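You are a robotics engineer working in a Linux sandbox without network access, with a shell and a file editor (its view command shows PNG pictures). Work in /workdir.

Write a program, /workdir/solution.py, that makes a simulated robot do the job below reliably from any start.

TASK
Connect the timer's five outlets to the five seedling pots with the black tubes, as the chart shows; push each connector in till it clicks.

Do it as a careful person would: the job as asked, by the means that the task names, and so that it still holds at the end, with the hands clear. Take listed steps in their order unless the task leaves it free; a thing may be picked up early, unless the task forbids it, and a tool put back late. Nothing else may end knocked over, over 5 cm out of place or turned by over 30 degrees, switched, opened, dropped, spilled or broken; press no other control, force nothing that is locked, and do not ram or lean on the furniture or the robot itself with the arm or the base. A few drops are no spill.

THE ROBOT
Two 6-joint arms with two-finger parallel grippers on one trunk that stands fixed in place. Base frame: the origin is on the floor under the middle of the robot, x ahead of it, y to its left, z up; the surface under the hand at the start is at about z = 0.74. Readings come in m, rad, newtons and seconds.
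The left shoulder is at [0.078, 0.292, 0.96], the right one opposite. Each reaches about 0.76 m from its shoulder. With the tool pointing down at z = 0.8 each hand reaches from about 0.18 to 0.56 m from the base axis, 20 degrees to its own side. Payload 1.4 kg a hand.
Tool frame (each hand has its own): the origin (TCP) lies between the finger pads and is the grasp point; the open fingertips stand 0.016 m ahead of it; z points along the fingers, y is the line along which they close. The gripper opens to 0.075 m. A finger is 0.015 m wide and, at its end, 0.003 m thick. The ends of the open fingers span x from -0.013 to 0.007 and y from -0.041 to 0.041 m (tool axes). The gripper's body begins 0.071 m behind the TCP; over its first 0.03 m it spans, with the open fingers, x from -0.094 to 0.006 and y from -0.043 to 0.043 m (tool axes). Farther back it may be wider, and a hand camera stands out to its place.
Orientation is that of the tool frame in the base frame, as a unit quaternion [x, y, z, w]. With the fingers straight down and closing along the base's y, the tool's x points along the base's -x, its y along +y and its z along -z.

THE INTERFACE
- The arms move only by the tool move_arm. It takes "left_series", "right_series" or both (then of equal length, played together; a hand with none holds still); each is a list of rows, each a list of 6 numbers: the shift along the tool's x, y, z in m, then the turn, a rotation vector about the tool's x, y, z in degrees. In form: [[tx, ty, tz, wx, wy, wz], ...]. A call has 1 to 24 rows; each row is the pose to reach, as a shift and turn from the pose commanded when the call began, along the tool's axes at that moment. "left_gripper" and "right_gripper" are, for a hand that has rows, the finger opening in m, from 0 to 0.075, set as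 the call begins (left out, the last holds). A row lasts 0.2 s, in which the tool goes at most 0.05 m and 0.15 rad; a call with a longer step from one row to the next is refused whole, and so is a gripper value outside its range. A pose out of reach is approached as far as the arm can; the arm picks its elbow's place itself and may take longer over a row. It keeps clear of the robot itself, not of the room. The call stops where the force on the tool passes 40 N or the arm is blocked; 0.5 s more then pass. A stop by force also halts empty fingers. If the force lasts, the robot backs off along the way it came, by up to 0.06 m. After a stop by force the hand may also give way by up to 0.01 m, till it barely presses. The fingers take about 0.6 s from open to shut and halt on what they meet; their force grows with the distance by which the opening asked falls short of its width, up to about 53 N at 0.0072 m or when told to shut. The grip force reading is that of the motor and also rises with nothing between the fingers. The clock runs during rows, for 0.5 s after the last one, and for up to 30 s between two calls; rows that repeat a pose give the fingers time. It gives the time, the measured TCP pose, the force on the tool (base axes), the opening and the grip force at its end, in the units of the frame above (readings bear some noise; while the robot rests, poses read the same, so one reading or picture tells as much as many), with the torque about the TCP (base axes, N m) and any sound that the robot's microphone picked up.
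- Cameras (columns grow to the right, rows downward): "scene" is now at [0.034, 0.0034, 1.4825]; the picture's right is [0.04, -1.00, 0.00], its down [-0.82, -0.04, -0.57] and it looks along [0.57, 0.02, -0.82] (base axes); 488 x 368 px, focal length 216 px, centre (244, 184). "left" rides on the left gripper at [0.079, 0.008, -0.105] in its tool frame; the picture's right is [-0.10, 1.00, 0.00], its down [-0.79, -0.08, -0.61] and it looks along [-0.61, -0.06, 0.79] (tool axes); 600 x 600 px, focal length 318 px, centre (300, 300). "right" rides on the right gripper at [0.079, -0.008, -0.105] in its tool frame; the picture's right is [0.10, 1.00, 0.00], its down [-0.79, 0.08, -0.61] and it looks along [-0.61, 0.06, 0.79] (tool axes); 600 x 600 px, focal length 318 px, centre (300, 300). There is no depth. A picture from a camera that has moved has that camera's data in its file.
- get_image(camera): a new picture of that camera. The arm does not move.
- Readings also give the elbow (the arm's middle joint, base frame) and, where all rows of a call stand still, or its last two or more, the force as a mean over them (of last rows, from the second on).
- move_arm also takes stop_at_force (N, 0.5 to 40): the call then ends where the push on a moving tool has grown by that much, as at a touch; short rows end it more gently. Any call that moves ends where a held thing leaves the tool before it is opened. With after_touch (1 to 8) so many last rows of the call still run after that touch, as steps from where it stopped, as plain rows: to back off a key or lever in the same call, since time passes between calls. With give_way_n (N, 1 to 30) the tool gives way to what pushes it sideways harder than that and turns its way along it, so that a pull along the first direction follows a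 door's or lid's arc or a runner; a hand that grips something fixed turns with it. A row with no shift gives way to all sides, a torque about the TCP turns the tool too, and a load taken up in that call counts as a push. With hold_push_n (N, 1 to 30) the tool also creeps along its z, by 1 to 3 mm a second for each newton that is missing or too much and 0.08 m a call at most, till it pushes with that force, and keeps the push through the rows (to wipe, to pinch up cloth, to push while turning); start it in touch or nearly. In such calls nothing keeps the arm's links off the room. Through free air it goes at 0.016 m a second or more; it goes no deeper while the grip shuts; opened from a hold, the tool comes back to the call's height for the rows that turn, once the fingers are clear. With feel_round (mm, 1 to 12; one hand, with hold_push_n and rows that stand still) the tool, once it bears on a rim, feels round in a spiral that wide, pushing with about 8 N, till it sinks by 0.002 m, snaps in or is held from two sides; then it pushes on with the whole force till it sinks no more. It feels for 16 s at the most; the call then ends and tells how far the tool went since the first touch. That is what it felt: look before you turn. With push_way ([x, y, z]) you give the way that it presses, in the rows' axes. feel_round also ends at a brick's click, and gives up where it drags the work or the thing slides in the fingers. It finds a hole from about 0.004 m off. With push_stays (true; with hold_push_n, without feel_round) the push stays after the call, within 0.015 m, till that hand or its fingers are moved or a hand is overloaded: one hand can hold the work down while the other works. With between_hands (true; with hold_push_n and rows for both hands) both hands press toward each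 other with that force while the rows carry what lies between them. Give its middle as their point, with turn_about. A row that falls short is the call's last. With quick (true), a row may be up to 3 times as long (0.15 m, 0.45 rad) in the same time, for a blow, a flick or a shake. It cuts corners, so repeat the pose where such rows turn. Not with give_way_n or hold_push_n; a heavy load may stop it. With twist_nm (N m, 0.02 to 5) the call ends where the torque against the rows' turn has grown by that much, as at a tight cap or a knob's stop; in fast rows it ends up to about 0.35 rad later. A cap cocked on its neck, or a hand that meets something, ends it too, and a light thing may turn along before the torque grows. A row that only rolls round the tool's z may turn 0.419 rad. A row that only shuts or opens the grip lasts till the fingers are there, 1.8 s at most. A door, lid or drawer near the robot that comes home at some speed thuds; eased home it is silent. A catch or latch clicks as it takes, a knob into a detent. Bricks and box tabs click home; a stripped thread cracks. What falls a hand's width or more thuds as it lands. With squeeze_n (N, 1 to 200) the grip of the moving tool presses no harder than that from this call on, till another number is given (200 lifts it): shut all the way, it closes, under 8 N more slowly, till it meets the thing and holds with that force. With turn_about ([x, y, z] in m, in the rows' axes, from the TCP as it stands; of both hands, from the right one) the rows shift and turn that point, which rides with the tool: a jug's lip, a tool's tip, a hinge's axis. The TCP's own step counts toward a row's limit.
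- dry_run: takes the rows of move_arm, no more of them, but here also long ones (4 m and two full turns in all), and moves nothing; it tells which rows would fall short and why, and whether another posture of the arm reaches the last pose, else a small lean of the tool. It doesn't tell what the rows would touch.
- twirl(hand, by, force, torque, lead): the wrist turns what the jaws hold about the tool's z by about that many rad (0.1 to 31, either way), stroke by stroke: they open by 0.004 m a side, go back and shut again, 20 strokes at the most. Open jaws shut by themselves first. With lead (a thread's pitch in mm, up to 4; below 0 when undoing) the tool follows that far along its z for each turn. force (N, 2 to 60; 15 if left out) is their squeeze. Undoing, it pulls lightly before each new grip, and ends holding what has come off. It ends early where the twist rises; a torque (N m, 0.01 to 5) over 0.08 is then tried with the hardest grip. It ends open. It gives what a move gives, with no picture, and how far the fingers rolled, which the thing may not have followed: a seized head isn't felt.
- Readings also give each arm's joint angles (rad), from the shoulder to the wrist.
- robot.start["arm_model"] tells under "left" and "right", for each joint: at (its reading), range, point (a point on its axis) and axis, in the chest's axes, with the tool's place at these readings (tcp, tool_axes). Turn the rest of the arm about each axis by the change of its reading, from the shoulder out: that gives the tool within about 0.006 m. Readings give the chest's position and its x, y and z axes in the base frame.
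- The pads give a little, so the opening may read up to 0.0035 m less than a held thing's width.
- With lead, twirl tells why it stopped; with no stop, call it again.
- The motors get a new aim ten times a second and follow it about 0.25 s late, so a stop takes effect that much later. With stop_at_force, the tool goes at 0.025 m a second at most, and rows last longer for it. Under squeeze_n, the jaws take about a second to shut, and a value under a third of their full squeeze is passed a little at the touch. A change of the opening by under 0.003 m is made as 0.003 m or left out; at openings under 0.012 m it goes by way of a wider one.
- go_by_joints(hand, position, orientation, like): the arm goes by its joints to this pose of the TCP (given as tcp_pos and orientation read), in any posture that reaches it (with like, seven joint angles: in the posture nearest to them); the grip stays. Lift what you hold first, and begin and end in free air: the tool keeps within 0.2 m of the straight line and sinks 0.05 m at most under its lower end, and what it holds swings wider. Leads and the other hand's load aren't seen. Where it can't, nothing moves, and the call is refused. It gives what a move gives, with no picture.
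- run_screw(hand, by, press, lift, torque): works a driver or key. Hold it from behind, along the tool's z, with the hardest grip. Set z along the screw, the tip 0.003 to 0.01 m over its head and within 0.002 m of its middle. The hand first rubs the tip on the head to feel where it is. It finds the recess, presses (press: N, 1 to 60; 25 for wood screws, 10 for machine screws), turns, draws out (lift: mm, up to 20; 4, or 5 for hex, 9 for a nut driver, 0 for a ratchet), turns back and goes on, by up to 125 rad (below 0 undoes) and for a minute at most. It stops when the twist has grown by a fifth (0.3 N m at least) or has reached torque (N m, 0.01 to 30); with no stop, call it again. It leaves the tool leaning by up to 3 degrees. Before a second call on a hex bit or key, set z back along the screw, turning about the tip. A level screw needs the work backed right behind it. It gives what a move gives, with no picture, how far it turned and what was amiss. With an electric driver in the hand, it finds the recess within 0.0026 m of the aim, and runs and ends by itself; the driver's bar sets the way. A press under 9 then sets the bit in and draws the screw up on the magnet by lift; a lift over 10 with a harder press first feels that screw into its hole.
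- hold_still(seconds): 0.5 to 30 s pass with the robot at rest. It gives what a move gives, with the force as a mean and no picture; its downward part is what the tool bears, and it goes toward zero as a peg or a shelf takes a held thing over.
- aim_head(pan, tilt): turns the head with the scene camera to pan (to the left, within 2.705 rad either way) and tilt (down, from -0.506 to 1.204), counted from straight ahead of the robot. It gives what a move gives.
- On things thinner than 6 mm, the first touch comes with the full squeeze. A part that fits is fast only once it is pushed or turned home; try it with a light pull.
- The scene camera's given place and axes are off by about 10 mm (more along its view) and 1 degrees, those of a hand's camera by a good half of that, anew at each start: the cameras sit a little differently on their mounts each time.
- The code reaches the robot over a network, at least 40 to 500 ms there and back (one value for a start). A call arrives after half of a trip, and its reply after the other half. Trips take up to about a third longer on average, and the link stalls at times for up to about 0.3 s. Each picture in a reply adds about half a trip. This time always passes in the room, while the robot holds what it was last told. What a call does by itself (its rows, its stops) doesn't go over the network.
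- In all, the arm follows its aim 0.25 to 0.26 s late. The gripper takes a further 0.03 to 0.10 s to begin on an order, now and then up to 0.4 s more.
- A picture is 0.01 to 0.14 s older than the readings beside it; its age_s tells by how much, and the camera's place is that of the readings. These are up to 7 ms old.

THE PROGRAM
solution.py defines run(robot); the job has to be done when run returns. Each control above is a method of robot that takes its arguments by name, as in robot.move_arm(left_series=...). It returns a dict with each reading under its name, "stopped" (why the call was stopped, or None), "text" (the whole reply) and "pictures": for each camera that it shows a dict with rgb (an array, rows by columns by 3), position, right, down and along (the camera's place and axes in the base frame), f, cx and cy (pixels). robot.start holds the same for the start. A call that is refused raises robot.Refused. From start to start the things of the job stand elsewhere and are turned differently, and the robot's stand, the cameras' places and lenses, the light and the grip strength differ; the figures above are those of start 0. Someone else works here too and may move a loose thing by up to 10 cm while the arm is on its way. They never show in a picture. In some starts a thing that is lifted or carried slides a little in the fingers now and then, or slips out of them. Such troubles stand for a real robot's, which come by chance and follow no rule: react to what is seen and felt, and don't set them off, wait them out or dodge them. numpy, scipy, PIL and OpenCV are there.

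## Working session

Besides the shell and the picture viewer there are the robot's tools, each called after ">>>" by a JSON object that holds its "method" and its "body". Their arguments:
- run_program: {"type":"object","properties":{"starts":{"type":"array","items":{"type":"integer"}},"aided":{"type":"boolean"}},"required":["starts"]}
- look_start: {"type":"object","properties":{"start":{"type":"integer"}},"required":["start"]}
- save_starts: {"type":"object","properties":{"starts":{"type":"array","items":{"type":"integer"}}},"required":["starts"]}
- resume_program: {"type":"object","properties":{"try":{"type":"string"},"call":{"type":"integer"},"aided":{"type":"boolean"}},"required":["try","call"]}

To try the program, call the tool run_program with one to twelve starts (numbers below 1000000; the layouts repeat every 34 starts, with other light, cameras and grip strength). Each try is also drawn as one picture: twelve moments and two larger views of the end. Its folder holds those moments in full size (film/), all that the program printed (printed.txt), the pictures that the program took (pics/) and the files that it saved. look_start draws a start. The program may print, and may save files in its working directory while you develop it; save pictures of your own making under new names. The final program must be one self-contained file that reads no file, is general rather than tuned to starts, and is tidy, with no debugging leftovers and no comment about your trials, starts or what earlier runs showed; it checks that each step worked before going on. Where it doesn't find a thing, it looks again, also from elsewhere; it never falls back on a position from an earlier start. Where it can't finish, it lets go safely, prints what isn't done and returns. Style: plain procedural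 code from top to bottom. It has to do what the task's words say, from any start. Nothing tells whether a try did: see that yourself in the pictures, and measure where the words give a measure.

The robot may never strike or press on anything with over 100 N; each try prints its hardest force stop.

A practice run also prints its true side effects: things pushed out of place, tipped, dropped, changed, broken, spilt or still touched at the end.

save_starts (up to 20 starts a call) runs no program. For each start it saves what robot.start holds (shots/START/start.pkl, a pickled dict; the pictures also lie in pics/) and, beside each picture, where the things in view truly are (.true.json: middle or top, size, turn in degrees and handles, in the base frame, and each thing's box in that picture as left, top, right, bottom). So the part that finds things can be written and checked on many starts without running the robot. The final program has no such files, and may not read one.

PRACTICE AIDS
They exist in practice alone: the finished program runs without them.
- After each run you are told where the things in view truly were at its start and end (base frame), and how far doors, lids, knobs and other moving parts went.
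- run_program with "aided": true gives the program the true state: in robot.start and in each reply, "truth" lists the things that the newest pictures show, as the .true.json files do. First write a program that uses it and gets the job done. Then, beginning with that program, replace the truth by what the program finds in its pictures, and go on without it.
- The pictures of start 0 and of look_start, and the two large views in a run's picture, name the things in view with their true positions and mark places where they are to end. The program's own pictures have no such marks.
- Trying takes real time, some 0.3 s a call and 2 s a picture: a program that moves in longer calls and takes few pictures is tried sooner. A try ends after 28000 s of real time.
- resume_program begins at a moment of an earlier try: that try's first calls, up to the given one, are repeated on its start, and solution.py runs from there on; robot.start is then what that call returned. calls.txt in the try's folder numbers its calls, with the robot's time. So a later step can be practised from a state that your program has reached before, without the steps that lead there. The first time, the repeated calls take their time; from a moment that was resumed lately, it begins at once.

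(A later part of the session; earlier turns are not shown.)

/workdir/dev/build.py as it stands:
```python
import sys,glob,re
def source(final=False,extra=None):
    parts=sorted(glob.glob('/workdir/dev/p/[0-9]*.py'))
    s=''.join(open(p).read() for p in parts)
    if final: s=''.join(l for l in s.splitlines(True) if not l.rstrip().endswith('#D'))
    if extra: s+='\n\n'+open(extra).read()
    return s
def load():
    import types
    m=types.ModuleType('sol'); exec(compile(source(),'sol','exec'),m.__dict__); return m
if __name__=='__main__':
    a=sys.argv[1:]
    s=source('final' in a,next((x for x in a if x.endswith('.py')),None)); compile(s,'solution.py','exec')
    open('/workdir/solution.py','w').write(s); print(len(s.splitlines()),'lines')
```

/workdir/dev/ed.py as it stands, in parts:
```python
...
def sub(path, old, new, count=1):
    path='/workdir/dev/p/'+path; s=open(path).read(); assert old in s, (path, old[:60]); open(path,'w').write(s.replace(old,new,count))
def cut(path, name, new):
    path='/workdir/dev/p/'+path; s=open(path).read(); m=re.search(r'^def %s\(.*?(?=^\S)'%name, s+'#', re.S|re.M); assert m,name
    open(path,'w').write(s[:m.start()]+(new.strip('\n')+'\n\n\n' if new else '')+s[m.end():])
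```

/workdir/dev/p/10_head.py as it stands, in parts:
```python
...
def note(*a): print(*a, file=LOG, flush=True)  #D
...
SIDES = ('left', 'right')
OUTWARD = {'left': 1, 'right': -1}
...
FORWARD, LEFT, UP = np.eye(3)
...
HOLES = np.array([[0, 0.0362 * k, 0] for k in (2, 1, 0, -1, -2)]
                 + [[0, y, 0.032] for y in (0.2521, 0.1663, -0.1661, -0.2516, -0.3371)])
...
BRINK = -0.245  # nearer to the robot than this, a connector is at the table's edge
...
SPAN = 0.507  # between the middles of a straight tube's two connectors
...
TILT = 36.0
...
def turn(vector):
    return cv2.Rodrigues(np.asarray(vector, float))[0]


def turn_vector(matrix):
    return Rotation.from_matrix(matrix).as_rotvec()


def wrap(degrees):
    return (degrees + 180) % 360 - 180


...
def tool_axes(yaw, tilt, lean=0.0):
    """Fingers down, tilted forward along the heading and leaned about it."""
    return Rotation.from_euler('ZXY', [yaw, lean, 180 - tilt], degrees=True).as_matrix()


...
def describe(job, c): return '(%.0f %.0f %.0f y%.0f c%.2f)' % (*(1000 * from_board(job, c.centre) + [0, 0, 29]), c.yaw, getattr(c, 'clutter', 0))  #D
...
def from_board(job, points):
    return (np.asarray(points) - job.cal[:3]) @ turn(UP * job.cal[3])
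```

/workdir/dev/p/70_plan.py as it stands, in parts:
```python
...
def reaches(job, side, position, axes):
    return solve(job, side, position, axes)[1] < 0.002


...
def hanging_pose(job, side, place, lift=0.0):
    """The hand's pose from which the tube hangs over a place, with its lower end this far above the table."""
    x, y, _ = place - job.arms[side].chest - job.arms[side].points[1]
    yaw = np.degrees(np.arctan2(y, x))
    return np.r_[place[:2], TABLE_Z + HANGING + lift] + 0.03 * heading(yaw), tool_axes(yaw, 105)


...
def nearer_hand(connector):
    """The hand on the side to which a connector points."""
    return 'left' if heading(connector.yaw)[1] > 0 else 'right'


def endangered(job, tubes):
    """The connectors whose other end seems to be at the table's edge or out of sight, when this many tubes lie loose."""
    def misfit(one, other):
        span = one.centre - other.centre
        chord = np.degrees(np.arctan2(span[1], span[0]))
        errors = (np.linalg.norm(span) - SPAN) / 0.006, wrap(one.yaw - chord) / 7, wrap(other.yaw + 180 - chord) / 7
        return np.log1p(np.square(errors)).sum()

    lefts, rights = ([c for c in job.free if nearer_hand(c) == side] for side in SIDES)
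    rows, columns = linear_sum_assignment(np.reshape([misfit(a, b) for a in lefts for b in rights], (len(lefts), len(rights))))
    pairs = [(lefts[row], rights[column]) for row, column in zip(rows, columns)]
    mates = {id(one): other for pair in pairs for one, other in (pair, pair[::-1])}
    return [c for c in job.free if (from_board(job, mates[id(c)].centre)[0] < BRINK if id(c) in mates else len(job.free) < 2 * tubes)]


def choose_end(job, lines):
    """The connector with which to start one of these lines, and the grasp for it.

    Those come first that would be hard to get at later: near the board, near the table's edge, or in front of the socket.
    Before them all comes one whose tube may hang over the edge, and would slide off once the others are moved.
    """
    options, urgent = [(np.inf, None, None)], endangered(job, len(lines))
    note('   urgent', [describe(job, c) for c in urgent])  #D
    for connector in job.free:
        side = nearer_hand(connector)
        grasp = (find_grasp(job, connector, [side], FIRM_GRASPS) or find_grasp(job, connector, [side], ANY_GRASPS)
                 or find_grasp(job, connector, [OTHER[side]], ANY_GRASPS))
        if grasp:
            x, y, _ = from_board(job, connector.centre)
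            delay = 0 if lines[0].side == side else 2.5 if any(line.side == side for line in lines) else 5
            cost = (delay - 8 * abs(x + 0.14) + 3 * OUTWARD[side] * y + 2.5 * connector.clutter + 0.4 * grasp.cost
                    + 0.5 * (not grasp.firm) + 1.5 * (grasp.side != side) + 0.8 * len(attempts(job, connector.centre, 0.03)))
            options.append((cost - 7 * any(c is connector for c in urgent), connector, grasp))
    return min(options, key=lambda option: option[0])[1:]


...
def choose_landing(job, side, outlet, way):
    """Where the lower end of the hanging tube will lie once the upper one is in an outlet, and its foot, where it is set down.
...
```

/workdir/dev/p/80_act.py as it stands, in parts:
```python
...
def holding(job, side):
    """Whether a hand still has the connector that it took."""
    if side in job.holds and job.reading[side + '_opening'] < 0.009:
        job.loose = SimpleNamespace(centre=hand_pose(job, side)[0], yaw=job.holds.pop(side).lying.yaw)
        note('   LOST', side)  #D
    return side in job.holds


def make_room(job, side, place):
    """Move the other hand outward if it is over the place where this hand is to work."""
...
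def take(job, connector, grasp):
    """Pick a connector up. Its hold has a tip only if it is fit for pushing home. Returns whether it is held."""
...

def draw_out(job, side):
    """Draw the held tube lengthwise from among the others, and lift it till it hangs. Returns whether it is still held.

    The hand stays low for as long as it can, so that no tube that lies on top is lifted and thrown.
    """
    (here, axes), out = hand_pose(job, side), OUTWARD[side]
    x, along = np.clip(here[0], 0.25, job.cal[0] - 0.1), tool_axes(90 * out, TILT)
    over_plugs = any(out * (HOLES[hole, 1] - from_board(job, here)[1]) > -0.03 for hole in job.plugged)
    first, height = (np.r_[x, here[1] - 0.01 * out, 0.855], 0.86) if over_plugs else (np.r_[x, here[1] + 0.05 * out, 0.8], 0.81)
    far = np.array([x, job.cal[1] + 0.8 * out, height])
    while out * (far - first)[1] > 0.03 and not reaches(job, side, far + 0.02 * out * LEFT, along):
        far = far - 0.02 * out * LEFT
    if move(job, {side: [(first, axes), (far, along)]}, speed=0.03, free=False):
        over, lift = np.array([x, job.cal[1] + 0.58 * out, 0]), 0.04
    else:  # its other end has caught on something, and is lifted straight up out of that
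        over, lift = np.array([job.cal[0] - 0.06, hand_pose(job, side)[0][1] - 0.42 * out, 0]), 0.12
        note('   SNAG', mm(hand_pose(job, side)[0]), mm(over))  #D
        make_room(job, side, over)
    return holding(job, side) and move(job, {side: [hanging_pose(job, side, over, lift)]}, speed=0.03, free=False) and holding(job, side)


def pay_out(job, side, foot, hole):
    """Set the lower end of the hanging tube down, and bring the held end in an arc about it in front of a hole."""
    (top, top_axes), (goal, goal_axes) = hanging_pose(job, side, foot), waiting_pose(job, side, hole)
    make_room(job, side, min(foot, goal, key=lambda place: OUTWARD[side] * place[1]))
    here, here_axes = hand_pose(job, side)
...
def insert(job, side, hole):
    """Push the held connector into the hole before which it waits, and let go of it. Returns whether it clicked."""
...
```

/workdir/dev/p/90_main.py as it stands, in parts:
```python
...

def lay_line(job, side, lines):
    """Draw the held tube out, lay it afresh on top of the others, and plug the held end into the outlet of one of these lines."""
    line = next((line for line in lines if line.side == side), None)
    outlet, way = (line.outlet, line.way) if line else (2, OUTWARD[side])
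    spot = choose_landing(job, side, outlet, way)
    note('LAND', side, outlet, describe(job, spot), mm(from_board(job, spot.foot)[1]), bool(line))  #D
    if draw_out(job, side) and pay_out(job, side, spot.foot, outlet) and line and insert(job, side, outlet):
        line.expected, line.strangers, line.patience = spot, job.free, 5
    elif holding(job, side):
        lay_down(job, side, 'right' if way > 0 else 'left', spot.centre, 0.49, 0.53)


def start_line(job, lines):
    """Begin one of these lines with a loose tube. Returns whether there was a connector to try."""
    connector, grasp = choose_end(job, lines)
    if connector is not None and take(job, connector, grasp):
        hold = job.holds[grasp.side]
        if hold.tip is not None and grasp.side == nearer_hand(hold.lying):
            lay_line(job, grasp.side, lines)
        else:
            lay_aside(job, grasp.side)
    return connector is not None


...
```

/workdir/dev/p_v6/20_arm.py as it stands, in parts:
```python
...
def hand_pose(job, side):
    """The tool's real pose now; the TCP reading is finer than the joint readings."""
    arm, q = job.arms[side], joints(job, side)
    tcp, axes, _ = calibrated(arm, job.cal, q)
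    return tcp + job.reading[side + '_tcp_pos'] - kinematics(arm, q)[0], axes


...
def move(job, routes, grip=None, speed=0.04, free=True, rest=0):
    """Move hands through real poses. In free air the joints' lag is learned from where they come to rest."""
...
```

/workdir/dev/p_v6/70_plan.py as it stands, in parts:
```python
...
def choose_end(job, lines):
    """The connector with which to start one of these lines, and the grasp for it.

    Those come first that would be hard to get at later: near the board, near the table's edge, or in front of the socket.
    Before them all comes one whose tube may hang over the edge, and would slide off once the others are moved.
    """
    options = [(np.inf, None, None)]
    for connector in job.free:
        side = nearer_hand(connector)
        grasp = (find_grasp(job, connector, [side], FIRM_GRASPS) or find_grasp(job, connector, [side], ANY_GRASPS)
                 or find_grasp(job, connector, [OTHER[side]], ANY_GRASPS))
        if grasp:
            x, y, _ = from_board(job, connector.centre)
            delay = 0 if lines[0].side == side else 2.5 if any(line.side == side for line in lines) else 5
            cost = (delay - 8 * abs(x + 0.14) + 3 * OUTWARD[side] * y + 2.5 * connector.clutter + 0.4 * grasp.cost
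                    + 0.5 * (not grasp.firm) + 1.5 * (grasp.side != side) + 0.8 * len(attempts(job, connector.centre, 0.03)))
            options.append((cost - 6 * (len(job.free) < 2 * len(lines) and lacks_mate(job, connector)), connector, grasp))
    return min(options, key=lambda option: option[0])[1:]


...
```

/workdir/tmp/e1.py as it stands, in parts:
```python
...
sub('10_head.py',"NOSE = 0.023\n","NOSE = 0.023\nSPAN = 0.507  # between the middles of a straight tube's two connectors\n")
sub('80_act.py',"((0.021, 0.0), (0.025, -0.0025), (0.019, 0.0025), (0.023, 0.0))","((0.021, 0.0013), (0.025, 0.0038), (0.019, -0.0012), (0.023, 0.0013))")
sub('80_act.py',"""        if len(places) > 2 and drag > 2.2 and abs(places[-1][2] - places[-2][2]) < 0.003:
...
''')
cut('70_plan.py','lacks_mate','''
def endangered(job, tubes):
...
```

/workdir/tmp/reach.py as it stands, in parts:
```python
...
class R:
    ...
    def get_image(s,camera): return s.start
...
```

```bash
cd /workdir; cat > tmp/res.py <<'E'
from PIL import Image
IMS = []
def resumed(robot, path):
    job = pickle.load(open('/workdir/runs/' + path, 'rb')); job.robot, job.reading = robot, robot.start
    for v in job.above.values(): v.bare = v.bare.astype(np.float32)
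    return job
def snap(job):
    p = job.robot.get_image(camera='scene')['pictures']['scene']['rgb']
    IMS.append(np.array(Image.fromarray(np.asarray(p, np.uint8)[120:290, 110:380]).resize((405, 255), Image.BICUBIC)))
    ims = IMS + [0 * IMS[0]] * (-len(IMS) % 3)
    Image.fromarray(np.vstack([np.hstack(ims[i:i + 3]) for i in range(0, len(ims), 3)])).save('seq.png')
E
cat tmp/res.py - > tmp/x_t.py <<'E'
def run(robot):
    job = resumed(robot, '029_start19/job0028.pkl')
    c, g = choose_end(job, job.lines)
    take(job, c, g); side = g.side; out = OUTWARD[side]
    here, axes = hand_pose(job, side)
    x = job.cal[0] - 0.06
    top, top_axes = hanging_pose(job, side, np.array([x, here[1] - 0.2 * out, 0]), 0.06)
    make_room(job, side, top)
    first = np.r_[x, here[1] - 0.05 * out, 0.9]
    move(job, {side: [(first, axes)]}, speed=0.03, free=False); snap(job)
    for k in np.linspace(0, 1, 6)[1:]:
        move(job, {side: [(first + k * (top - first), turn(k * turn_vector(top_axes @ axes.T)) @ axes)]}, speed=0.03, free=False); snap(job)
        print(k, job.heard)
    spot = choose_landing(job, side, 3, 1)
    pay_out(job, side, spot.foot, 3); snap(job); print(job.heard)
E
python3 dev/build.py tmp/x_t.py; ls runs/029_start19/*.pkl | tail -3
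```

```text
1387 lines
runs/029_start19/view0024.pkl
runs/029_start19/view0027.pkl
runs/029_start19/view0028.pkl
```

>>> {"method": "resume_program", "body": {"try": "029_start19", "call": 28, "aided": true}}

```text
start 19: the program ran to its end; ended at 84 s after 26 calls; force stops 0; side effects: drip tube2 a is still touched; picture: runs/030_start19/film.png
truly, at the start (base frame, m): drip tube middle [0.261, 0.013, 0.746]; tube connector middle [0.337, 0.25, 0.746], turned -28.0 degrees; tube connector middle [0.241, -0.238, 0.746], turned 179.0 degrees; drip tube middle [0.238, 0.084, 0.724]; tube connector middle [0.314, 0.305, 0.746], turned -5.0 degrees; tube connector middle [0.146, -0.043, 0.589], turned 138.0 degrees; drip tube middle [0.307, -0.123, 0.743]; tube connector middle [0.329, 0.131, 0.746], turned -3.0 degrees; tube connector middle [0.282, -0.375, 0.746], turned 175.0 degrees; drip tube middle [0.387, -0.141, 0.745]; tube connector middle [0.359, 0.111, 0.746], turned 4.0 degrees; tube connector middle [0.427, -0.392, 0.746], turned -171.0 degrees; drip tube middle [0.4, -0.056, 0.746]; tube connector middle [0.385, 0.197, 0.746], turned 14.0 degrees; tube connector middle [0.398, -0.309, 0.746], turned -177.0 degrees
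truly, at the end (base frame, m): drip tube middle [0.379, 0.257, 0.746]; tube connector middle [0.435, 0.171, 0.747], turned -13.0 degrees; tube connector middle [0.349, 0.092, 0.748], turned 11.0 degrees; drip tube middle [0.299, 0.091, 0.776]; tube connector middle [0.392, -0.078, 0.854], turned -90.0 degrees; drip tube middle [0.307, -0.123, 0.743]; tube connector middle [0.282, -0.375, 0.746], turned 175.0 degrees; drip tube middle [0.387, -0.141, 0.745]; tube connector middle [0.36, 0.111, 0.746], turned 3.0 degrees; tube connector middle [0.427, -0.392, 0.746], turned -171.0 degrees; drip tube middle [0.4, -0.056, 0.746]; tube connector middle [0.398, -0.309, 0.746], turned -177.0 degrees; chart middle [0.707, -0.002, 0.873], turned -96.0 degrees
truly, parts that move: brown sampler box lid flap turns from 90 (shut) to 0 (open) degrees: 0 at the start, 0 to 0 on the way, 0 at the end; brown sampler box right lid wing turns from 90 (shut) to 0 (open) degrees: 0 at the start, 0 to 0 on the way, 0 at the end; brown sampler box lid turns from 90 (shut) to 0 (open) degrees: 0 at the start, 0 to 0 on the way, 0 at the end
0.2 
0.4 
0.6000000000000001 
0.8 
1.0
```

View /workdir/runs/030_start19/seq.png

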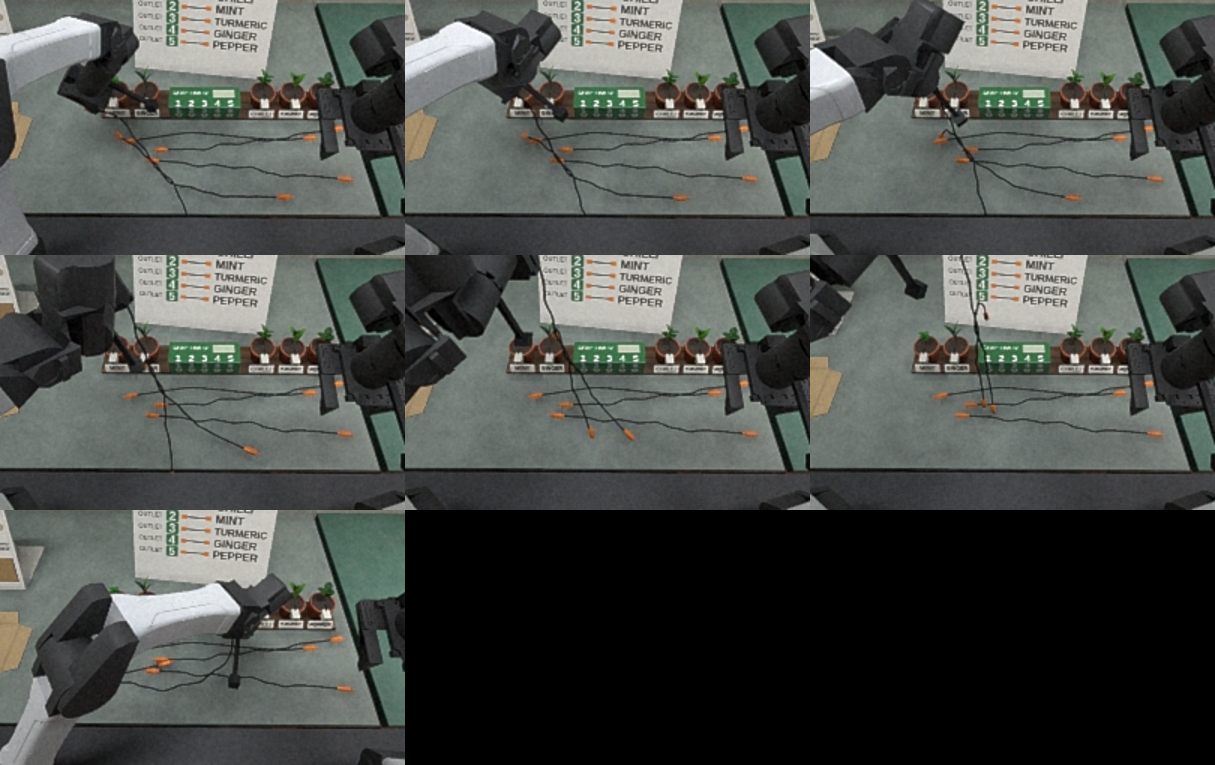

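```bash
cd /workdir; cat > tmp/e2.py <<'E'
import sys; sys.path.insert(0,'/workdir/dev')
from ed import *
cut('80_act.py','draw_out','''
def draw_out(job, side):
    """Draw the held tube lengthwise from among the others, and lift it till it hangs. Returns whether it is still held.

    The hand stays low for as long as it can, so that no tube that lies on top is lifted and thrown.
    """
    (here, axes), out = hand_pose(job, side), OUTWARD[side]
    x, along = np.clip(here[0], 0.25, job.cal[0] - 0.1), tool_axes(90 * out, TILT)
    over_plugs = any(out * (HOLES[hole, 1] - from_board(job, here)[1]) > -0.03 for hole in job.plugged)
    first, height = (np.r_[x, here[1] - 0.01 * out, 0.855], 0.86) if over_plugs else (np.r_[x, here[1] + 0.05 * out, 0.8], 0.81)
    far = np.array([x, job.cal[1] + 0.8 * out, height])
    while out * (far - first)[1] > 0.03 and not reaches(job, side, far + 0.02 * out * LEFT, along):
        far = far - 0.02 * out * LEFT
    route = [(first, axes), (far, along), hanging_pose(job, side, np.array([x, job.cal[1] + 0.58 * out, 0]), 0.04)]
    return move(job, {side: route}, speed=0.03, free=False) and holding(job, side)


def hoist(job, side):
    """Lift the held tube close to the board till it hangs, which fetches its other end back from beyond the open table."""
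    (here, axes), out, x = hand_pose(job, side), OUTWARD[side], job.cal[0] - 0.06
    route = [(np.r_[x, here[1] - 0.05 * out, 0.9], axes), hanging_pose(job, side, np.array([x, here[1] - 0.2 * out, 0]), 0.06)]
    note('   HOIST')  #D
    make_room(job, side, route[1][0])
    return move(job, {side: route}, speed=0.02, free=False) and holding(job, side)
''')
cut('70_plan.py','endangered','''
def guess_mates(job, tubes):
    """Pair the free connectors as the ends of so many nearly straight tubes. A lone one's mate is out of sight."""
    def misfit(one, other):
        span = one.centre - other.centre
        chord = np.degrees(np.arctan2(span[1], span[0]))
        errors = (np.linalg.norm(span) - SPAN) / 0.006, wrap(one.yaw - chord) / 7, wrap(other.yaw + 180 - chord) / 7
        return np.log1p(np.square(errors)).sum()

    for connector in job.free:
        connector.lone = connector.urgent = len(job.free) < 2 * tubes
    lefts, rights = ([c for c in job.free if nearer_hand(c) == side] for side in SIDES)
    rows, columns = linear_sum_assignment(np.reshape([misfit(a, b) for a in lefts for b in rights], (len(lefts), len(rights))))
    for row, column in zip(rows, columns):
        for connector, mate in itertools.permutations([lefts[row], rights[column]]):
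            connector.lone, connector.urgent = False, from_board(job, mate.centre)[0] < BRINK
''')
sub('70_plan.py',"    options, urgent = [(np.inf, None, None)], endangered(job, len(lines))\n    note('   urgent', [describe(job, c) for c in urgent])  #D\n","    options = [(np.inf, None, None)]\n    guess_mates(job, len(lines))\n    note('   urgent', [describe(job, c) for c in job.free if c.urgent])  #D\n")
sub('70_plan.py',"7 * any(c is connector for c in urgent)","7 * connector.urgent")
sub('90_main.py',"def lay_line(job, side, lines):","def lay_line(job, side, lines, lift_out=draw_out):")
sub('90_main.py',"    if draw_out(job, side) and","    if lift_out(job, side) and")
sub('90_main.py',"lay_line(job, grasp.side, lines)","lay_line(job, grasp.side, lines, hoist if connector.lone else draw_out)")
E
python3 tmp/e2.py; python3 dev/build.py; python3 tmp/lint.py
```

```text
1366 lines
unused local run None
unused top set()
longest 143
```

>>> {"method": "run_program", "body": {"starts": [19,33,6,8,9,11], "aided": true}}

```text
start 19: the program ran to its end; ended at 792 s after 413 calls; force stops 0; side effects: none; picture: runs/031_start19/film.png
truly, at the start (base frame, m): drip tube middle [0.261, 0.013, 0.746]; tube connector middle [0.337, 0.25, 0.746], turned -28.0 degrees; tube connector middle [0.241, -0.238, 0.746], turned 179.0 degrees; drip tube middle [0.238, 0.084, 0.724]; tube connector middle [0.314, 0.305, 0.746], turned -5.0 degrees; tube connector middle [0.146, -0.043, 0.589], turned 138.0 degrees; drip tube middle [0.307, -0.123, 0.743]; tube connector middle [0.329, 0.131, 0.746], turned -3.0 degrees; tube connector middle [0.282, -0.375, 0.746], turned 175.0 degrees; drip tube middle [0.387, -0.141, 0.745]; tube connector middle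 [0.359, 0.111, 0.746], turned 4.0 degrees; tube connector middle [0.427, -0.392, 0.746], turned -171.0 degrees; drip tube middle [0.4, -0.056, 0.746]; tube connector middle [0.385, 0.197, 0.746], turned 14.0 degrees; tube connector middle [0.398, -0.309, 0.746], turned -177.0 degrees
truly, at the end (base frame, m): drip tube middle [0.325, -0.22, 0.773]; tube connector middle [0.442, -0.345, 0.808], turned 89.0 degrees; tube connector middle [0.44, -0.083, 0.776], turned 91.0 degrees; drip tube middle [0.318, 0.071, 0.765]; tube connector middle [0.44, -0.046, 0.775], turned -90.0 degrees; tube connector middle [0.441, 0.155, 0.808], turned -91.0 degrees; drip tube middle [0.323, -0.077, 0.765]; tube connector middle [0.442, -0.176, 0.807], turned -88.0 degrees; tube connector middle [0.44, 0.062, 0.776], turned -89.0 degrees; drip tube middle [0.322, -0.147, 0.767]; tube connector middle [0.442, -0.26, 0.808], turned -90.0 degrees; tube connector middle [0.44, -0.011, 0.776], turned -89.0 degrees; drip tube middle [0.318, 0.137, 0.772]; tube connector middle [0.44, 0.026, 0.775], turned -91.0 degrees; tube connector middle [0.442, 0.24, 0.808], turned -90.0 degrees; brown sampler box lid flap middle [0.395, 0.513, 0.741], turned to -0.0 degrees (shut 90.0, open 0.0)
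truly, parts that move: brown sampler box lid flap turns from 90 (shut) to 0 (open) degrees: 0 at the start, 0 to 0 on the way, -0 at the end; brown sampler box right lid wing turns from 90 (shut) to 0 (open) degrees: 0 at the start, 0 to 0 on the way, 0 at the end; brown sampler box lid turns from 90 (shut) to 0 (open) degrees: 0 at the start, 0 to 0 on the way, 0 at the end; brown sampler box right back ear turns from 90 (shut) to 0 (open) degrees: 0 at the start, 0 to 0 on the way, 0 at the end; brown sampler box left lid wing turns from 90 (shut) to 0 (open) degrees: 0 at the start, 0 to 0 on the way, 0 at the end; brown sampler box back wall turns from 90 (shut) to 0 (open) degrees: -0 at the start, -0 to -0 on the way, -0 at the end; brown sampler box left back ear turns from 90 (shut) to 0 (open) degrees: 0 at the start, 0 to 0 on the way, 0 at the end
All five outlets are connected as the chart shows.
plugged 10 time 788.2

start 33: the program ran to its end; ended at 776 s after 409 calls; force stops 0; side effects: none; picture: runs/031_start33/film.png
truly, at the start (base frame, m): drip tube middle [0.344, 0.042, 0.743]; tube connector middle [0.344, 0.296, 0.746], turned 0.0 degrees; tube connector middle [0.345, -0.212, 0.746], turned -180.0 degrees; drip tube middle [0.509, 0.196, 0.776]; tube connector middle [0.499, 0.423, 0.746], turned -18.0 degrees; tube connector middle [0.657, 0.029, 0.81], turned -52.0 degrees; drip tube middle [0.444, 0.011, 0.743]; tube connector middle [0.434, 0.265, 0.746], turned 3.0 degrees; tube connector middle [0.454, -0.242, 0.746], turned -176.0 degrees; drip tube middle [0.423, 0.103, 0.744]; tube connector middle [0.4, 0.356, 0.746], turned 6.0 degrees; tube connector middle [0.428, -0.15, 0.747], turned 173.0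 degrees; drip tube middle [0.495, 0.074, 0.743]; tube connector middle [0.498, 0.328, 0.746], turned -3.0 degrees; tube connector middle [0.498, -0.18, 0.746], turned -179.0 degrees
truly, at the end (base frame, m): drip tube middle [0.422, 0.008, 0.767]; tube connector middle [0.54, 0.14, 0.775], turned -90.0 degrees; tube connector middle [0.542, -0.11, 0.808], turned -90.0 degrees; drip tube middle [0.423, 0.078, 0.764]; tube connector middle [0.539, 0.212, 0.775], turned -87.0 degrees; tube connector middle [0.542, -0.025, 0.807], turned -90.0 degrees; drip tube middle [0.417, 0.219, 0.767]; tube connector middle [0.54, 0.104, 0.776], turned -91.0 degrees; tube connector middle [0.542, 0.305, 0.808], turned -90.0 degrees; drip tube middle [0.417, 0.289, 0.771]; tube connector middle [0.541, 0.177, 0.776], turned -92.0 degrees; tube connector middle [0.542, 0.39, 0.808], turned -90.0 degrees; drip tube middle [0.423, -0.072, 0.773]; tube connector middle [0.54, 0.067, 0.776], turned -88.0 degrees; tube connector middle [0.542, -0.195, 0.808], turned -90.0 degrees; brown sampler box lid flap middle [0.495, 0.663, 0.741], turned to 0.0 degrees (shut 90.0, open 0.0)
truly, parts that move: brown sampler box lid flap turns from 90 (shut) to 0 (open) degrees: 0 at the start, 0 to 0 on the way, 0 at the end; brown sampler box right lid wing turns from 90 (shut) to 0 (open) degrees: 0 at the start, 0 to 0 on the way, 0 at the end; brown sampler box right back ear turns from 90 (shut) to 0 (open) degrees: 0 at the start, 0 to 0 on the way, 0 at the end; brown sampler box lid turns from 90 (shut) to 0 (open) degrees: 0 at the start, 0 to 0 on the way, 0 at the end
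All five outlets are connected as the chart shows.
plugged 10 time 771.7

start 6: the program ran to its end; ended at 903 s after 521 calls; force stops 1, the hardest at 40 N; side effects: none; picture: runs/031_start6/film.png
truly, at the start (base frame, m): drip tube middle [0.233, 0.135, 0.743]; tube connector middle [0.247, 0.389, 0.746], turned -3.0 degrees; tube connector middle [0.219, -0.119, 0.746], turned 177.0 degrees; drip tube middle [0.296, 0.095, 0.743]; tube connector middle [0.335, 0.346, 0.746], turned -8.0 degrees; tube connector middle [0.259, -0.156, 0.746], turned 172.0 degrees; drip tube middle [0.298, 0.001, 0.744]; tube connector middle [0.263, 0.25, 0.746], turned 20.0 degrees; tube connector middle [0.293, -0.252, 0.746], turned 178.0 degrees; drip tube middle [0.358, -0.018, 0.743]; tube connector middle [0.369, 0.236, 0.746], turned -3.0 degrees; tube connector middle [0.347, -0.271, 0.746], turned 177.0 degrees; drip tube middle [0.409, 0.148, 0.743]; tube connector middle [0.4, 0.402, 0.746], turned 2.0 degrees; tube connector middle [0.419, -0.105, 0.746], turned -178.0 degrees
truly, at the end (base frame, m): drip tube middle [0.323, -0.122, 0.771]; tube connector middle [0.442, -0.245, 0.808], turned -90.0 degrees; tube connector middle [0.44, 0.017, 0.776], turned -89.0 degrees; drip tube middle [0.322, -0.045, 0.767]; tube connector middle [0.442, -0.16, 0.808], turned -89.0 degrees; tube connector middle [0.44, 0.09, 0.776], turned -90.0 degrees; drip tube middle [0.317, 0.163, 0.765]; tube connector middle [0.44, 0.054, 0.776], turned -90.0 degrees; tube connector middle [0.442, 0.255, 0.808], turned -90.0 degrees; drip tube middle [0.325, 0.02, 0.763]; tube connector middle [0.44, 0.162, 0.775], turned -90.0 degrees; tube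 connector middle [0.442, -0.075, 0.808], turned -89.0 degrees; drip tube middle [0.318, 0.241, 0.771]; tube connector middle [0.441, 0.126, 0.776], turned -91.0 degrees; tube connector middle [0.442, 0.34, 0.808], turned -90.0 degrees; brown sampler box lid flap middle [0.395, 0.613, 0.741], turned to -0.0 degrees (shut 90.0, open 0.0)
truly, parts that move: brown sampler box lid flap turns from 90 (shut) to 0 (open) degrees: 0 at the start, 0 to 0 on the way, -0 at the end; brown sampler box back wall turns from 90 (shut) to 0 (open) degrees: -0 at the start, -0 to -0 on the way, 0 at the end; brown sampler box right side turns from 90 (shut) to 0 (open) degrees: -0 at the start, -0 to -0 on the way, -0 at the end
All five outlets are connected as the chart shows.
plugged 10 time 899.8

start 8: the program ran to its end; ended at 754 s after 388 calls; force stops 0; side effects: none; picture: runs/031_start8/film.png
truly, at the start (base frame, m): drip tube middle [0.283, -0.052, 0.743]; tube connector middle [0.287, 0.202, 0.746], turned -1.0 degrees; tube connector middle [0.279, -0.306, 0.746], turned 179.0 degrees; drip tube middle [0.376, 0.067, 0.744]; tube connector middle [0.446, 0.311, 0.746], turned -12.0 degrees; tube connector middle [0.311, -0.177, 0.746], turned 171.0 degrees; drip tube middle [0.374, -0.077, 0.745]; tube connector middle [0.272, 0.148, 0.747], turned 39.0 degrees; tube connector middle [0.402, -0.325, 0.746], turned 178.0 degrees; drip tube middle [0.402, 0.022, 0.743]; tube connector middle [0.373, 0.274, 0.746], turned 7.0 degrees; tube connector middle [0.427, -0.231, 0.746], turned -174.0 degrees; drip tube middle [0.457, -0.033, 0.743]; tube connector middle [0.445, 0.221, 0.746], turned 1.0 degrees; tube connector middle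 [0.473, -0.286, 0.746], turned -176.0 degrees; brown sampler box lid flap middle [0.445, 0.513, 0.741], turned to 0.0 degrees (shut 90.0, open 0.0)
truly, at the end (base frame, m): drip tube middle [0.367, 0.138, 0.771]; tube connector middle [0.49, 0.026, 0.775], turned -91.0 degrees; tube connector middle [0.492, 0.24, 0.808], turned -90.0 degrees; drip tube middle [0.368, 0.073, 0.765]; tube connector middle [0.49, -0.046, 0.776], turned -91.0 degrees; tube connector middle [0.492, 0.155, 0.808], turned -91.0 degrees; drip tube middle [0.372, -0.075, 0.765]; tube connector middle [0.491, -0.176, 0.807], turned -88.0 degrees; tube connector middle [0.49, 0.062, 0.776], turned -89.0 degrees; drip tube middle [0.373, -0.151, 0.767]; tube connector middle [0.492, -0.26, 0.808], turned -90.0 degrees; tube connector middle [0.49, -0.011, 0.776], turned -89.0 degrees; drip tube middle [0.373, -0.223, 0.772]; tube connector middle [0.49, -0.083, 0.776], turned -88.0 degrees; tube connector middle [0.492, -0.345, 0.808], turned -90.0 degrees; brown sampler box right lid wing middle [0.349, 0.611, 0.741], turned to 0.0 degrees (shut 90.0, open 0.0)
truly, parts that move: brown sampler box lid flap turns from 90 (shut) to 0 (open) degrees: 0 at the start, 0 to 0 on the way, -0 at the end; brown sampler box right lid wing turns from 90 (shut) to 0 (open) degrees: 0 at the start, 0 to 0 on the way, 0 at the end; brown sampler box lid turns from 90 (shut) to 0 (open) degrees: 0 at the start, 0 to 0 on the way, 0 at the end; brown sampler box right back ear turns from 90 (shut) to 0 (open) degrees: 0 at the start, 0 to 0 on the way, 0 at the end; brown sampler box left lid wing turns from 90 (shut) to 0 (open) degrees: 0 at the start, 0 to 0 on the way, 0 at the end; brown sampler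 box back wall turns from 90 (shut) to 0 (open) degrees: -0 at the start, -0 to -0 on the way, -0 at the end
All five outlets are connected as the chart shows.
plugged 10 time 750.1

start 9: the program ran to its end; ended at 753 s after 357 calls; force stops 0; side effects: none; picture: runs/031_start9/film.png
truly, at the start (base frame, m): drip tube middle [0.245, -0.108, 0.743]; tube connector middle [0.245, 0.146, 0.746], turned 1.0 degrees; tube connector middle [0.242, -0.362, 0.746], turned 179.0 degrees; drip tube middle [0.28, -0.081, 0.746]; tube connector middle [0.259, 0.171, 0.746], turned -3.0 degrees; tube connector middle [0.29, -0.334, 0.746], turned 174.0 degrees; drip tube middle [0.287, -0.055, 0.743]; tube connector middle [0.305, 0.197, 0.746], turned 2.0 degrees; tube connector middle [0.277, -0.307, 0.746], turned -173.0 degrees; drip tube middle [0.358, 0.061, 0.743]; tube connector middle [0.368, 0.315, 0.746], turned -2.0 degrees; tube connector middle [0.349, -0.193, 0.746], turned 178.0 degrees; drip tube middle [0.378, -0.081, 0.743]; tube connector middle [0.411, 0.171, 0.746], turned -8.0 degrees; tube connector middle [0.344, -0.333, 0.746], turned 172.0 degrees; brown sampler box lid flap middle [0.395, 0.513, 0.741], turned to 0.0 degrees (shut 90.0, open 0.0)
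truly, at the end (base frame, m): drip tube middle [0.323, -0.145, 0.767]; tube connector middle [0.442, -0.26, 0.808], turned -90.0 degrees; tube connector middle [0.44, -0.011, 0.776], turned -89.0 degrees; drip tube middle [0.323, -0.075, 0.765]; tube connector middle [0.442, -0.175, 0.808], turned -89.0 degrees; tube connector middle [0.44, 0.062, 0.776], turned -89.0 degrees; drip tube middle [0.323, -0.223, 0.77]; tube connector middle [0.442, -0.345, 0.808], turned -90.0 degrees; tube connector middle [0.44, -0.083, 0.776], turned -88.0 degrees; drip tube middle [0.318, 0.143, 0.77]; tube connector middle [0.44, 0.026, 0.775], turned -89.0 degrees; tube connector middle [0.442, 0.24, 0.808], turned -90.0 degrees; drip tube middle [0.319, 0.051, 0.764]; tube connector middle [0.44, -0.047, 0.776], turned -88.0 degrees; tube connector middle [0.442, 0.155, 0.808], turned -91.0 degrees; brown sampler box right lid wing middle [0.299, 0.611, 0.741], turned to 0.0 degrees (shut 90.0, open 0.0)
truly, parts that move: brown sampler box lid flap turns from 90 (shut) to 0 (open) degrees: 0 at the start, 0 to 0 on the way, -0 at the end; brown sampler box right lid wing turns from 90 (shut) to 0 (open) degrees: 0 at the start, 0 to 0 on the way, 0 at the end; brown sampler box back wall turns from 90 (shut) to 0 (open) degrees: 0 at the start, 0 to 0 on the way, 0 at the end
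All five outlets are connected as the chart shows.
plugged 10 time 748.4

start 11: the program ran to its end; ended at 687 s after 384 calls; force stops 0; side effects: none; picture: runs/031_start11/film.png
truly, at the start (base frame, m): drip tube middle [0.291, -0.15, 0.743]; tube connector middle [0.282, 0.103, 0.746], turned 2.0 degrees; tube connector middle [0.299, -0.404, 0.746], turned -178.0 degrees; drip tube middle [0.319, -0.045, 0.743]; tube connector middle [0.29, 0.208, 0.746], turned 6.0 degrees; tube connector middle [0.347, -0.297, 0.746], turned -174.0 degrees; drip tube middle [0.366, -0.139, 0.743]; tube connector middle [0.355, 0.115, 0.746], turned 3.0 degrees; tube connector middle [0.378, -0.392, 0.746], turned -177.0 degrees; drip tube middle [0.41, -0.104, 0.743]; tube connector middle [0.412, 0.15, 0.746], turned 0.0 degrees; tube connector middle [0.409, -0.358, 0.746], turned 180.0 degrees; drip tube middle [0.457, -0.095, 0.743]; tube connector middle [0.442, 0.158, 0.746], turned 3.0 degrees; tube connector middle [0.471, -0.349, 0.746], turned -177.0 degrees; brown sampler box lid flap middle [0.445, 0.463, 0.741], turned to 0.0 degrees (shut 90.0, open 0.0)
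truly, at the end (base frame, m): drip tube middle [0.374, -0.124, 0.765]; tube connector middle [0.492, -0.225, 0.808], turned -89.0 degrees; tube connector middle [0.49, 0.012, 0.776], turned -89.0 degrees; drip tube middle [0.367, 0.092, 0.769]; tube connector middle [0.49, -0.024, 0.775], turned -91.0 degrees; tube connector middle [0.492, 0.19, 0.808], turned -90.0 degrees; drip tube middle [0.373, -0.273, 0.769]; tube connector middle [0.492, -0.395, 0.808], turned -90.0 degrees; tube connector middle [0.49, -0.133, 0.776], turned -89.0 degrees; drip tube middle [0.373, -0.198, 0.766]; tube connector middle [0.492, -0.31, 0.807], turned -90.0 degrees; tube connector middle [0.49, -0.06, 0.776], turned -89.0 degrees; drip tube middle [0.37, 0.02, 0.764]; tube connector middle [0.49, -0.096, 0.776], turned -90.0 degrees; tube connector middle [0.492, 0.105, 0.808], turned -91.0 degrees; brown sampler box right lid wing middle [0.349, 0.561, 0.741], turned to 0.0 degrees (shut 90.0, open 0.0)
truly, parts that move: brown sampler box lid flap turns from 90 (shut) to 0 (open) degrees: 0 at the start, 0 to 0 on the way, -0 at the end; brown sampler box right lid wing turns from 90 (shut) to 0 (open) degrees: 0 at the start, 0 to 0 on the way, 0 at the end; brown sampler box lid turns from 90 (shut) to 0 (open) degrees: 0 at the start, 0 to 0 on the way, -0 at the end; brown sampler box right back ear turns from 90 (shut) to 0 (open) degrees: 0 at the start, 0 to 0 on the way, 0 at the end; brown sampler box back wall turns from 90 (shut) to 0 (open) degrees: -0 at the start, -0 to -0 on the way, -0 at the end
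All five outlets are connected as the chart shows.
plugged 10 time 683.2
```

```bash
cd /workdir; python3 dev/sm.py 031 | cut -c1-230; grep -n -B6 -A1 "force on the tool" runs/031_start6/log.txt | cut -c1-200; grep -h "   down" runs/031_start6/log.txt | head -16
```

```text
== 031_start11
LINES [(3, 6, 'left'), (1, 5, 'left'), (0, 7, 'right'), (2, 8, 'right'), (4, 9, 'right')] [ 0.5004 -0.0612 0.7751 -0.0054]
t40 f10 p0 #28 L(-62 217 y92 c0.08)[-15 36 0] h g12.0 land3 (-125 344) 383.8 IN3 s...P!
t100 f9 p1 #60 L(-113 332 y67 c0.07) h g12.5 T503 IN6 s....P!
t149 f8 p2 #89 L(-214 266 y92 c0.06)[-30 36 0] h g11.7 land1 (-125 416) 456.2 IN1 s..P!P!
t203 f7 p3 #118 L(-80 380 y59 c0.06) h g12.5 T501 IN5 s...P!
t249 f6 p4 #146 R(-205 -344 y-87 c0.04) h g12.5 land0 (-155 -308) -347.6 IN0 s.....P!
t315 f5 p5 #180 R(-142 -309 y-72 c0.60) h g12.5 T501 IN7 s...P!
t361 f4 p6 #208 R(-95 -296 y-90 c0.11) h g12.5 land2 (-155 -380) -380.0 IN2 s.....P!
t423 f3 p7 #240 R(-148 -339 y-55 c0.05) h g12.5 T496 IN8 s.....P!
t477 f2 p8 #272 R(-122 -332 y-85 c0.09) h g12.5 land4 (-125 -452) -492.4 IN4 s...P!
t533 f0 p9!
t536 f0 p9!
t539 f0 p9!
t542 f0 p9! | UNPLUG right 4 call 312 g12.5 pull10 <322:pop> pull16 land4 (-140 -452) -492.4 IN4 s......PP!
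t613 f1 p9 #346 R(-142 -450 y-65 c0.99) h g12.5 T496 IN9 s............P!
t683 f0 p10
== 031_start19
LINES [(3, 6, 'left'), (1, 5, 'left'), (0, 7, 'right'), (2, 8, 'right'), (4, 9, 'right')] [ 0.4497 -0.0114 0.7753 -0.0065]
t44 f9 p0! #28 L(-141 315 y84 c0.09) h g12.6 land3 (-110 344) 383.8 HOIST <42:thud> IN3 s...P!
t105 f8 p1! #58 L(-76 348 y64 c0.64) h g12.4 T507 IN6 s.....P!
t161 f7 p2! #88 L(-69 206 y102 c0.11)[180 36 0] h g12.6 lay(-89 256 y92)
t186 f7 p2! #103 R(-26 -382 y-82 c0.02)[20 36 14] h g10.9 lay(-109 -402 y-98)
t211 f8 p2 #118 L(-93 252 y92 c0.13)[-15 36 0] h g10.9 land1 (-140 416) 456.2 IN1 s....P!
t273 f7 p3 #148 L(-146 359 y55 c0.02) h g12.2 T502 IN5 s......P!
t332 f6 p4 #179 R(-109 129 y-76 c0.10)[180 36 0] h g0.0
t358 f6 p4 #193 R(-172 -364 y-95 c0.06) h g12.6 land0 (-125 -308) -347.6 IN0 s.......... s....P!
t468 f5 p5 #243 R(-100 -293 y-62 c0.17) h g12.6 T501 IN7 s....P!
t520 f4 p6 #272 R(-106 -403 y-78 c0.07) h g12.6 land2 (-155 -380) -360.0 IN2 s.....P!
t585 f3 p7 #304 R(-139 -325 y-49 c0.03) h g12.6 T498 IN8 s....P!
t638 f2 p8 #333 R(-137 119 y-81 c0.10)[180 36 0] h g10.9 lay(-117 -90 y-88)
t667 f2 p8 #349 R(-112 -88 y-81 c0.14)[30 36 0] h g10.9 land4 (-125 -452) -492.4 IN4 s......P!
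t734 f1 p9 #381 R(-128 -376 y-45 c0.03) h g12.2 T495 IN9 s....P!
t788 f0 p10
== 031_start33
LINES [(0, 7, 'left'), (2, 8, 'left'), (4, 9, 'left'), (3, 6, 'left'), (1, 5, 'left')] [0.5467 0.1431 0.7751 0.0074]
t43 f9 p0! #28 L(-56 282 y73 c0.05) h g12.5 land0 (-155 -308) -347.6 HOIST IN0 s......P!
t113 f9 p1 #61 R(-93 -275 y-51 c0.45) h g12.3 T501 IN7 s..PPP s.... s.. lay(-50 -258 y-76)
t208 f9 p1 #114 R(-38 -254 y-30 c0.27)[15 36 0] h g11.0 T502 IN7 s.......P!
t269 f8 p2 #148 L(-210 155 y90 c0.04) h g12.5 land2 (-140 -380) -380.0 IN2 s...P!
t339 f7 p3 #179 R(-117 -387 y-62 c0.31) h g12.5 UNFIT(-1.0 4.0 -7.6 0.76) lay(-160 -399 y-94)
t363 f7 p3 #195 R(-162 -397 y-81 c0.06) h g12.5 T500 IN8 s....P!
t415 f6 p4 #224 L(-56 187 y88 c0.04) h g12.5 land4 (-140 -452) -392.4 IN4 s....P!
t486 f5 p5 #256 R(-117 -456 y-61 c0.78) h g12.3 T497 IN9 s....P!
t537 f4 p6 #285 L(-120 126 y94 c0.07) h g12.5 land3 (-125 344) 383.8 IN3 s..........P!
t619 f3 p7 #322 L(-56 331 y60 c0.08) h g12.5 T499 IN6 s...P!
t666 f2 p8 #350 L(-154 217 y73 c0.08) h g12.5 land1 (-155 416) 456.2 IN1 s...P!
t722 f1 p9 #379 L(-144 420 y73 c0.04) h g12.5 T496 IN5 s....P!
t771 f0 p10
== 031_start6
LINES [(0, 7, 'left'), (3, 6, 'left'), (1, 5, 'left'), (2, 8, 'right'), (4, 9, 'right')] [0.4652 0.0996 0.7754 0.0206]
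t41 f10 p0 #28 L(-85 145 y88 c0.07)[-15 36 0] h g12.4 land0 (-125 -308) -287.6 IN0 s...P!
t104 f9 p1 #59 R(-104 -278 y-47 c0.05) h g12.1 T502 IN7 s...P!
t152 f8 p2 #89 L(-208 299 y88 c0.03) h <96:force>
t172 f8 p2 #102 L(-188 168 y91 c0.03)[-15 36 0] h g12.4 land3 (-125 344) 383.8 IN3 s...P!
t232 f7 p3 #134 L(-108 343 y65 c0.06) h g12.6 T502 IN6 s...P!
t279 f6 p4 #162 L(-54 312 y93 c0.08)[-15 36 0] h g12.6 land1 (-125 416) 456.2 IN1 s...P!
t334 f5 p5 #193 L(-117 417 y68 c0.05) h g12.4 T497 IN5 s...P!
t382 f4 p6 #223 R(-235 -208 y-91 c0.03)[180 36 0] h g12.4 lay(-121 -227 y-78)
t407 f4 p6 #238 R(-116 -224 y-74 c0.10)[15 36 0] h g12.6 UNFIT(0.4 0.8 6.2 0.52) lay(-122 -301 y-90)
t429 f4 p6 #254 R(-199 -237 y-83 c0.06)[180 36 0] h g12.6 lay(-160 -266 y-86)
t452 f4 p6 #269 R(-160 -262 y-77 c0.05)[15 36 0] h g12.6 land2 (-125 -380) -380.0 IN2 s.....P!
t514 f3 p7 #303 R(-112 -333 y-48 c0.02) h g10.9 T500 IN8 s....P!
t563 f2 p8 #332 R(-124 -294 y-61 c0.05) h g12.4 land4 (-125 -452) -492.4 IN4 s............ s....P!
t660 f0 p9!
t663 f0 p9!
t666 f0 p9!
t669 f0 p9! | UNPLUG right 4 call 392 g12.4 pull10 <402:pop> pull16 land4 (-125 -452) -492.4 IN4 s.....P!
t733 f0 p9!
t736 f0 p9!
t740 f0 p9!
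t742 f0 p9! | UNPLUG right 4 call 435 g12.6 pull10 <445:pop> pull16 land4 (-110 -452) -492.4 IN4 s............ s.....P!
t848 f1 p9 #490 R(-82 -415 y-43 c0.15) h g12.4 T497 IN9 s.....P!
t899 f0 p10
== 031_start8
LINES [(3, 6, 'left'), (1, 5, 'left'), (0, 7, 'right'), (2, 8, 'right'), (4, 9, 'right')] [ 0.4983 -0.0163 0.7752 -0.0179]
t46 f10 p0 #28 L(-59 321 y77 c0.06) h g12.5 land3 (-125 344) 383.8 IN3 s.....P!
t116 f9 p1 #62 L(-92 349 y76 c0.09) h g12.5 T502 IN6 s...P!
t167 f8 p2 #90 L(-218 212 y87 c0.03)[-30 36 0] h g11.0 land1 (-140 416) 456.2 IN1 s....P!
t231 f7 p3 #120 L(-93 391 y53 c0.01) h g12.5 T501 IN5 s...P!
t282 f6 p4 #148 R(-101 -292 y-78 c0.15) h g12.5 land0 (-140 -308) -347.6 IN0 s....P!
t351 f5 p5 #181 R(-128 -308 y-65 c0.08) h g12.5 T500 IN7 s...P!
t402 f4 p6 #209 R(-77 -220 y-85 c0.14)[15 36 0] h g12.5 UNFIT(-1.0 1.0 7.0 0.52) lay(-114 -239 y-94)
t427 f4 p6 #225 R(-30 -275 y-87 c0.12)[15 36 10] h g11.8 land2 (-125 -380) -380.0 IN2 UNFIT(-1.0 -0.2 -4.2 0.64) lay(-152 109 y92)
t480 f4 p6 #249 R(-113 -241 y-80 c0.17) h g12.5 land2 (-155 -380) -380.0 IN2 s.......P!
t554 f3 p7 #283 R(-131 -381 y-70 c0.22) h g12.5 T497 IN8 s....P!
t608 f2 p8 #312 R(-108 -373 y-62 c0.06) h g12.5 UNFIT(0.9 0.4 -5.8 0.54) lay(-149 -392 y-94)
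t634 f2 p8 #328 R(-148 -391 y-84 c0.09) h g12.5 land4 (-110 -452) -492.4 IN4 s....P!
t696 f1 p9 #358 R(-99 -391 y-43 c0.06) h g12.5 T495 IN9 s....P!
t750 f0 p10
== 031_start9
LINES [(3, 6, 'left'), (1, 5, 'left'), (0, 7, 'right'), (2, 8, 'right'), (4, 9, 'right')] [ 0.4561 -0.0145 0.7753 -0.0133]
t49 f10 p0 #28 L(-43 180 y81 c0.05)[-15 36 -10] h g10.9 land3 (-125 344) 383.8 IN3 s............ s.........P!
t181 f9 p1 #85 L(-100 338 y72 c0.05) h g0.0
t204 f9 p1 #98 L(-104 345 y73 c0.06)[-15 36 0] h g10.9 T500 IN6 s...P!
t259 f8 p2 #126 L(-52 321 y70 c0.04) h g12.5 land1 (-155 416) 456.2 IN1 s...P!
t322 f7 p3 #155 L(-204 369 y66 c0.02)[15 36 0] h g12.5 T498 IN5 s...P!
t378 f5 p4! #183 R(-164 -323 y-94 c0.11) h g10.9 land0 (-125 -308) -347.6 HOIST IN0 s...P!
t457 f4 p5! #213 R(-121 -307 y-67 c0.04) h g12.5 T500 IN7 s...P!
t512 f3 p6! #241 R(-213 -352 y-90 c0.04) h g12.5 land2 (-125 -380) -380.0 HOIST IN2 s...P!
t577 f3 p7 #271 R(-114 -380 y-65 c0.03) h g12.5 T498 IN8 s...P!
t631 f2 p8 #299 R(-202 -295 y-98 c0.03)[15 36 0] h g12.5 land4 (-125 -452) -492.4 IN4 s...P!
t693 f1 p9 #328 R(-85 -445 y-58 c0.92) h g12.5 T497 IN9 s...P!
t748 f0 p10
120-   moved left call 90 t 158.3 err [0.2 1.  0. ] surprise [-7.  6. -5.  3. -1. -5.] [ 1  1  1 -1  1  1]
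121-   holes left call 91 [] of 2 dots
122-   hover ('(-209 302 0 y88 c0.02)', array([-1.1,  2.8,  0. ]), np.float64(0.88)) call 91
123-   down [-2.2  0.9 15.3] [-1.5, -0.7, 2.2]
124-   down [0.4 0.8 8.9] [0.3, 0.3, 1.9]
125-   down [-0.9  0.2  3.1] [0.4, 0.7, 0.8]
126:   call 96 t 163.8 ['stopped in row 1 (left hand): the force on the tool passed its limit at 40 N (the readings are from after the stop); the commanded pose is now the measured one']
127-   moved left call 100 t 172.5 err [ 0.3 -0.3 -1.4] surprise [-1.  3.  5. -5. -4. -3.] [ 1  1 -1  1 -1 -1]
   down [ 0.3 -0.3 15.8] [-1.5, 0.7, 1.6]
   down [ 0.7 -0.4  9.4] [-0.7, 0.2, 1.6]
   down [0.8 0.8 3.5] [-0.3, -1.2, 1.4]
   down [ 0.1  0.3 -0.2] [0.0, 0.7, 4.6]
   down [-0.4 -0.4 15.6] [-0.6, -0.4, 1.4]
   down [ 1.1 -0.7 10.2] [0.7, 0.9, 2.0]
   down [ 0.1 -0.9  2.9] [-0.5, 0.6, 0.4]
   down [ 0.3  0.4 -0.9] [-0.7, -0.8, 2.6]
   down [-2.2  0.9 15.3] [-1.5, -0.7, 2.2]
   down [0.4 0.8 8.9] [0.3, 0.3, 1.9]
   down [-0.9  0.2  3.1] [0.4, 0.7, 0.8]
   down [ 0.  -0.1 16.1] [-0.1, 0.6, 1.1]
   down [0.8 0.1 9.2] [-0.8, -0.4, 0.9]
   down [-2.9  1.4  1.9] [0.8, -0.6, -0.2]
   down [ 1.2 -0.4 -0.2] [-0.3, -0.6, 5.8]
   down [-4.7 -0.4 14. ] [-2.5, -1.3, 1.1]
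```

```bash
cd /workdir; python3 dev/vw.py 031_start6 s383 s426 s490 031_start11 s303 s346 027_start4 s344 031_start9 s183 s328
```

```text
(no output)
```

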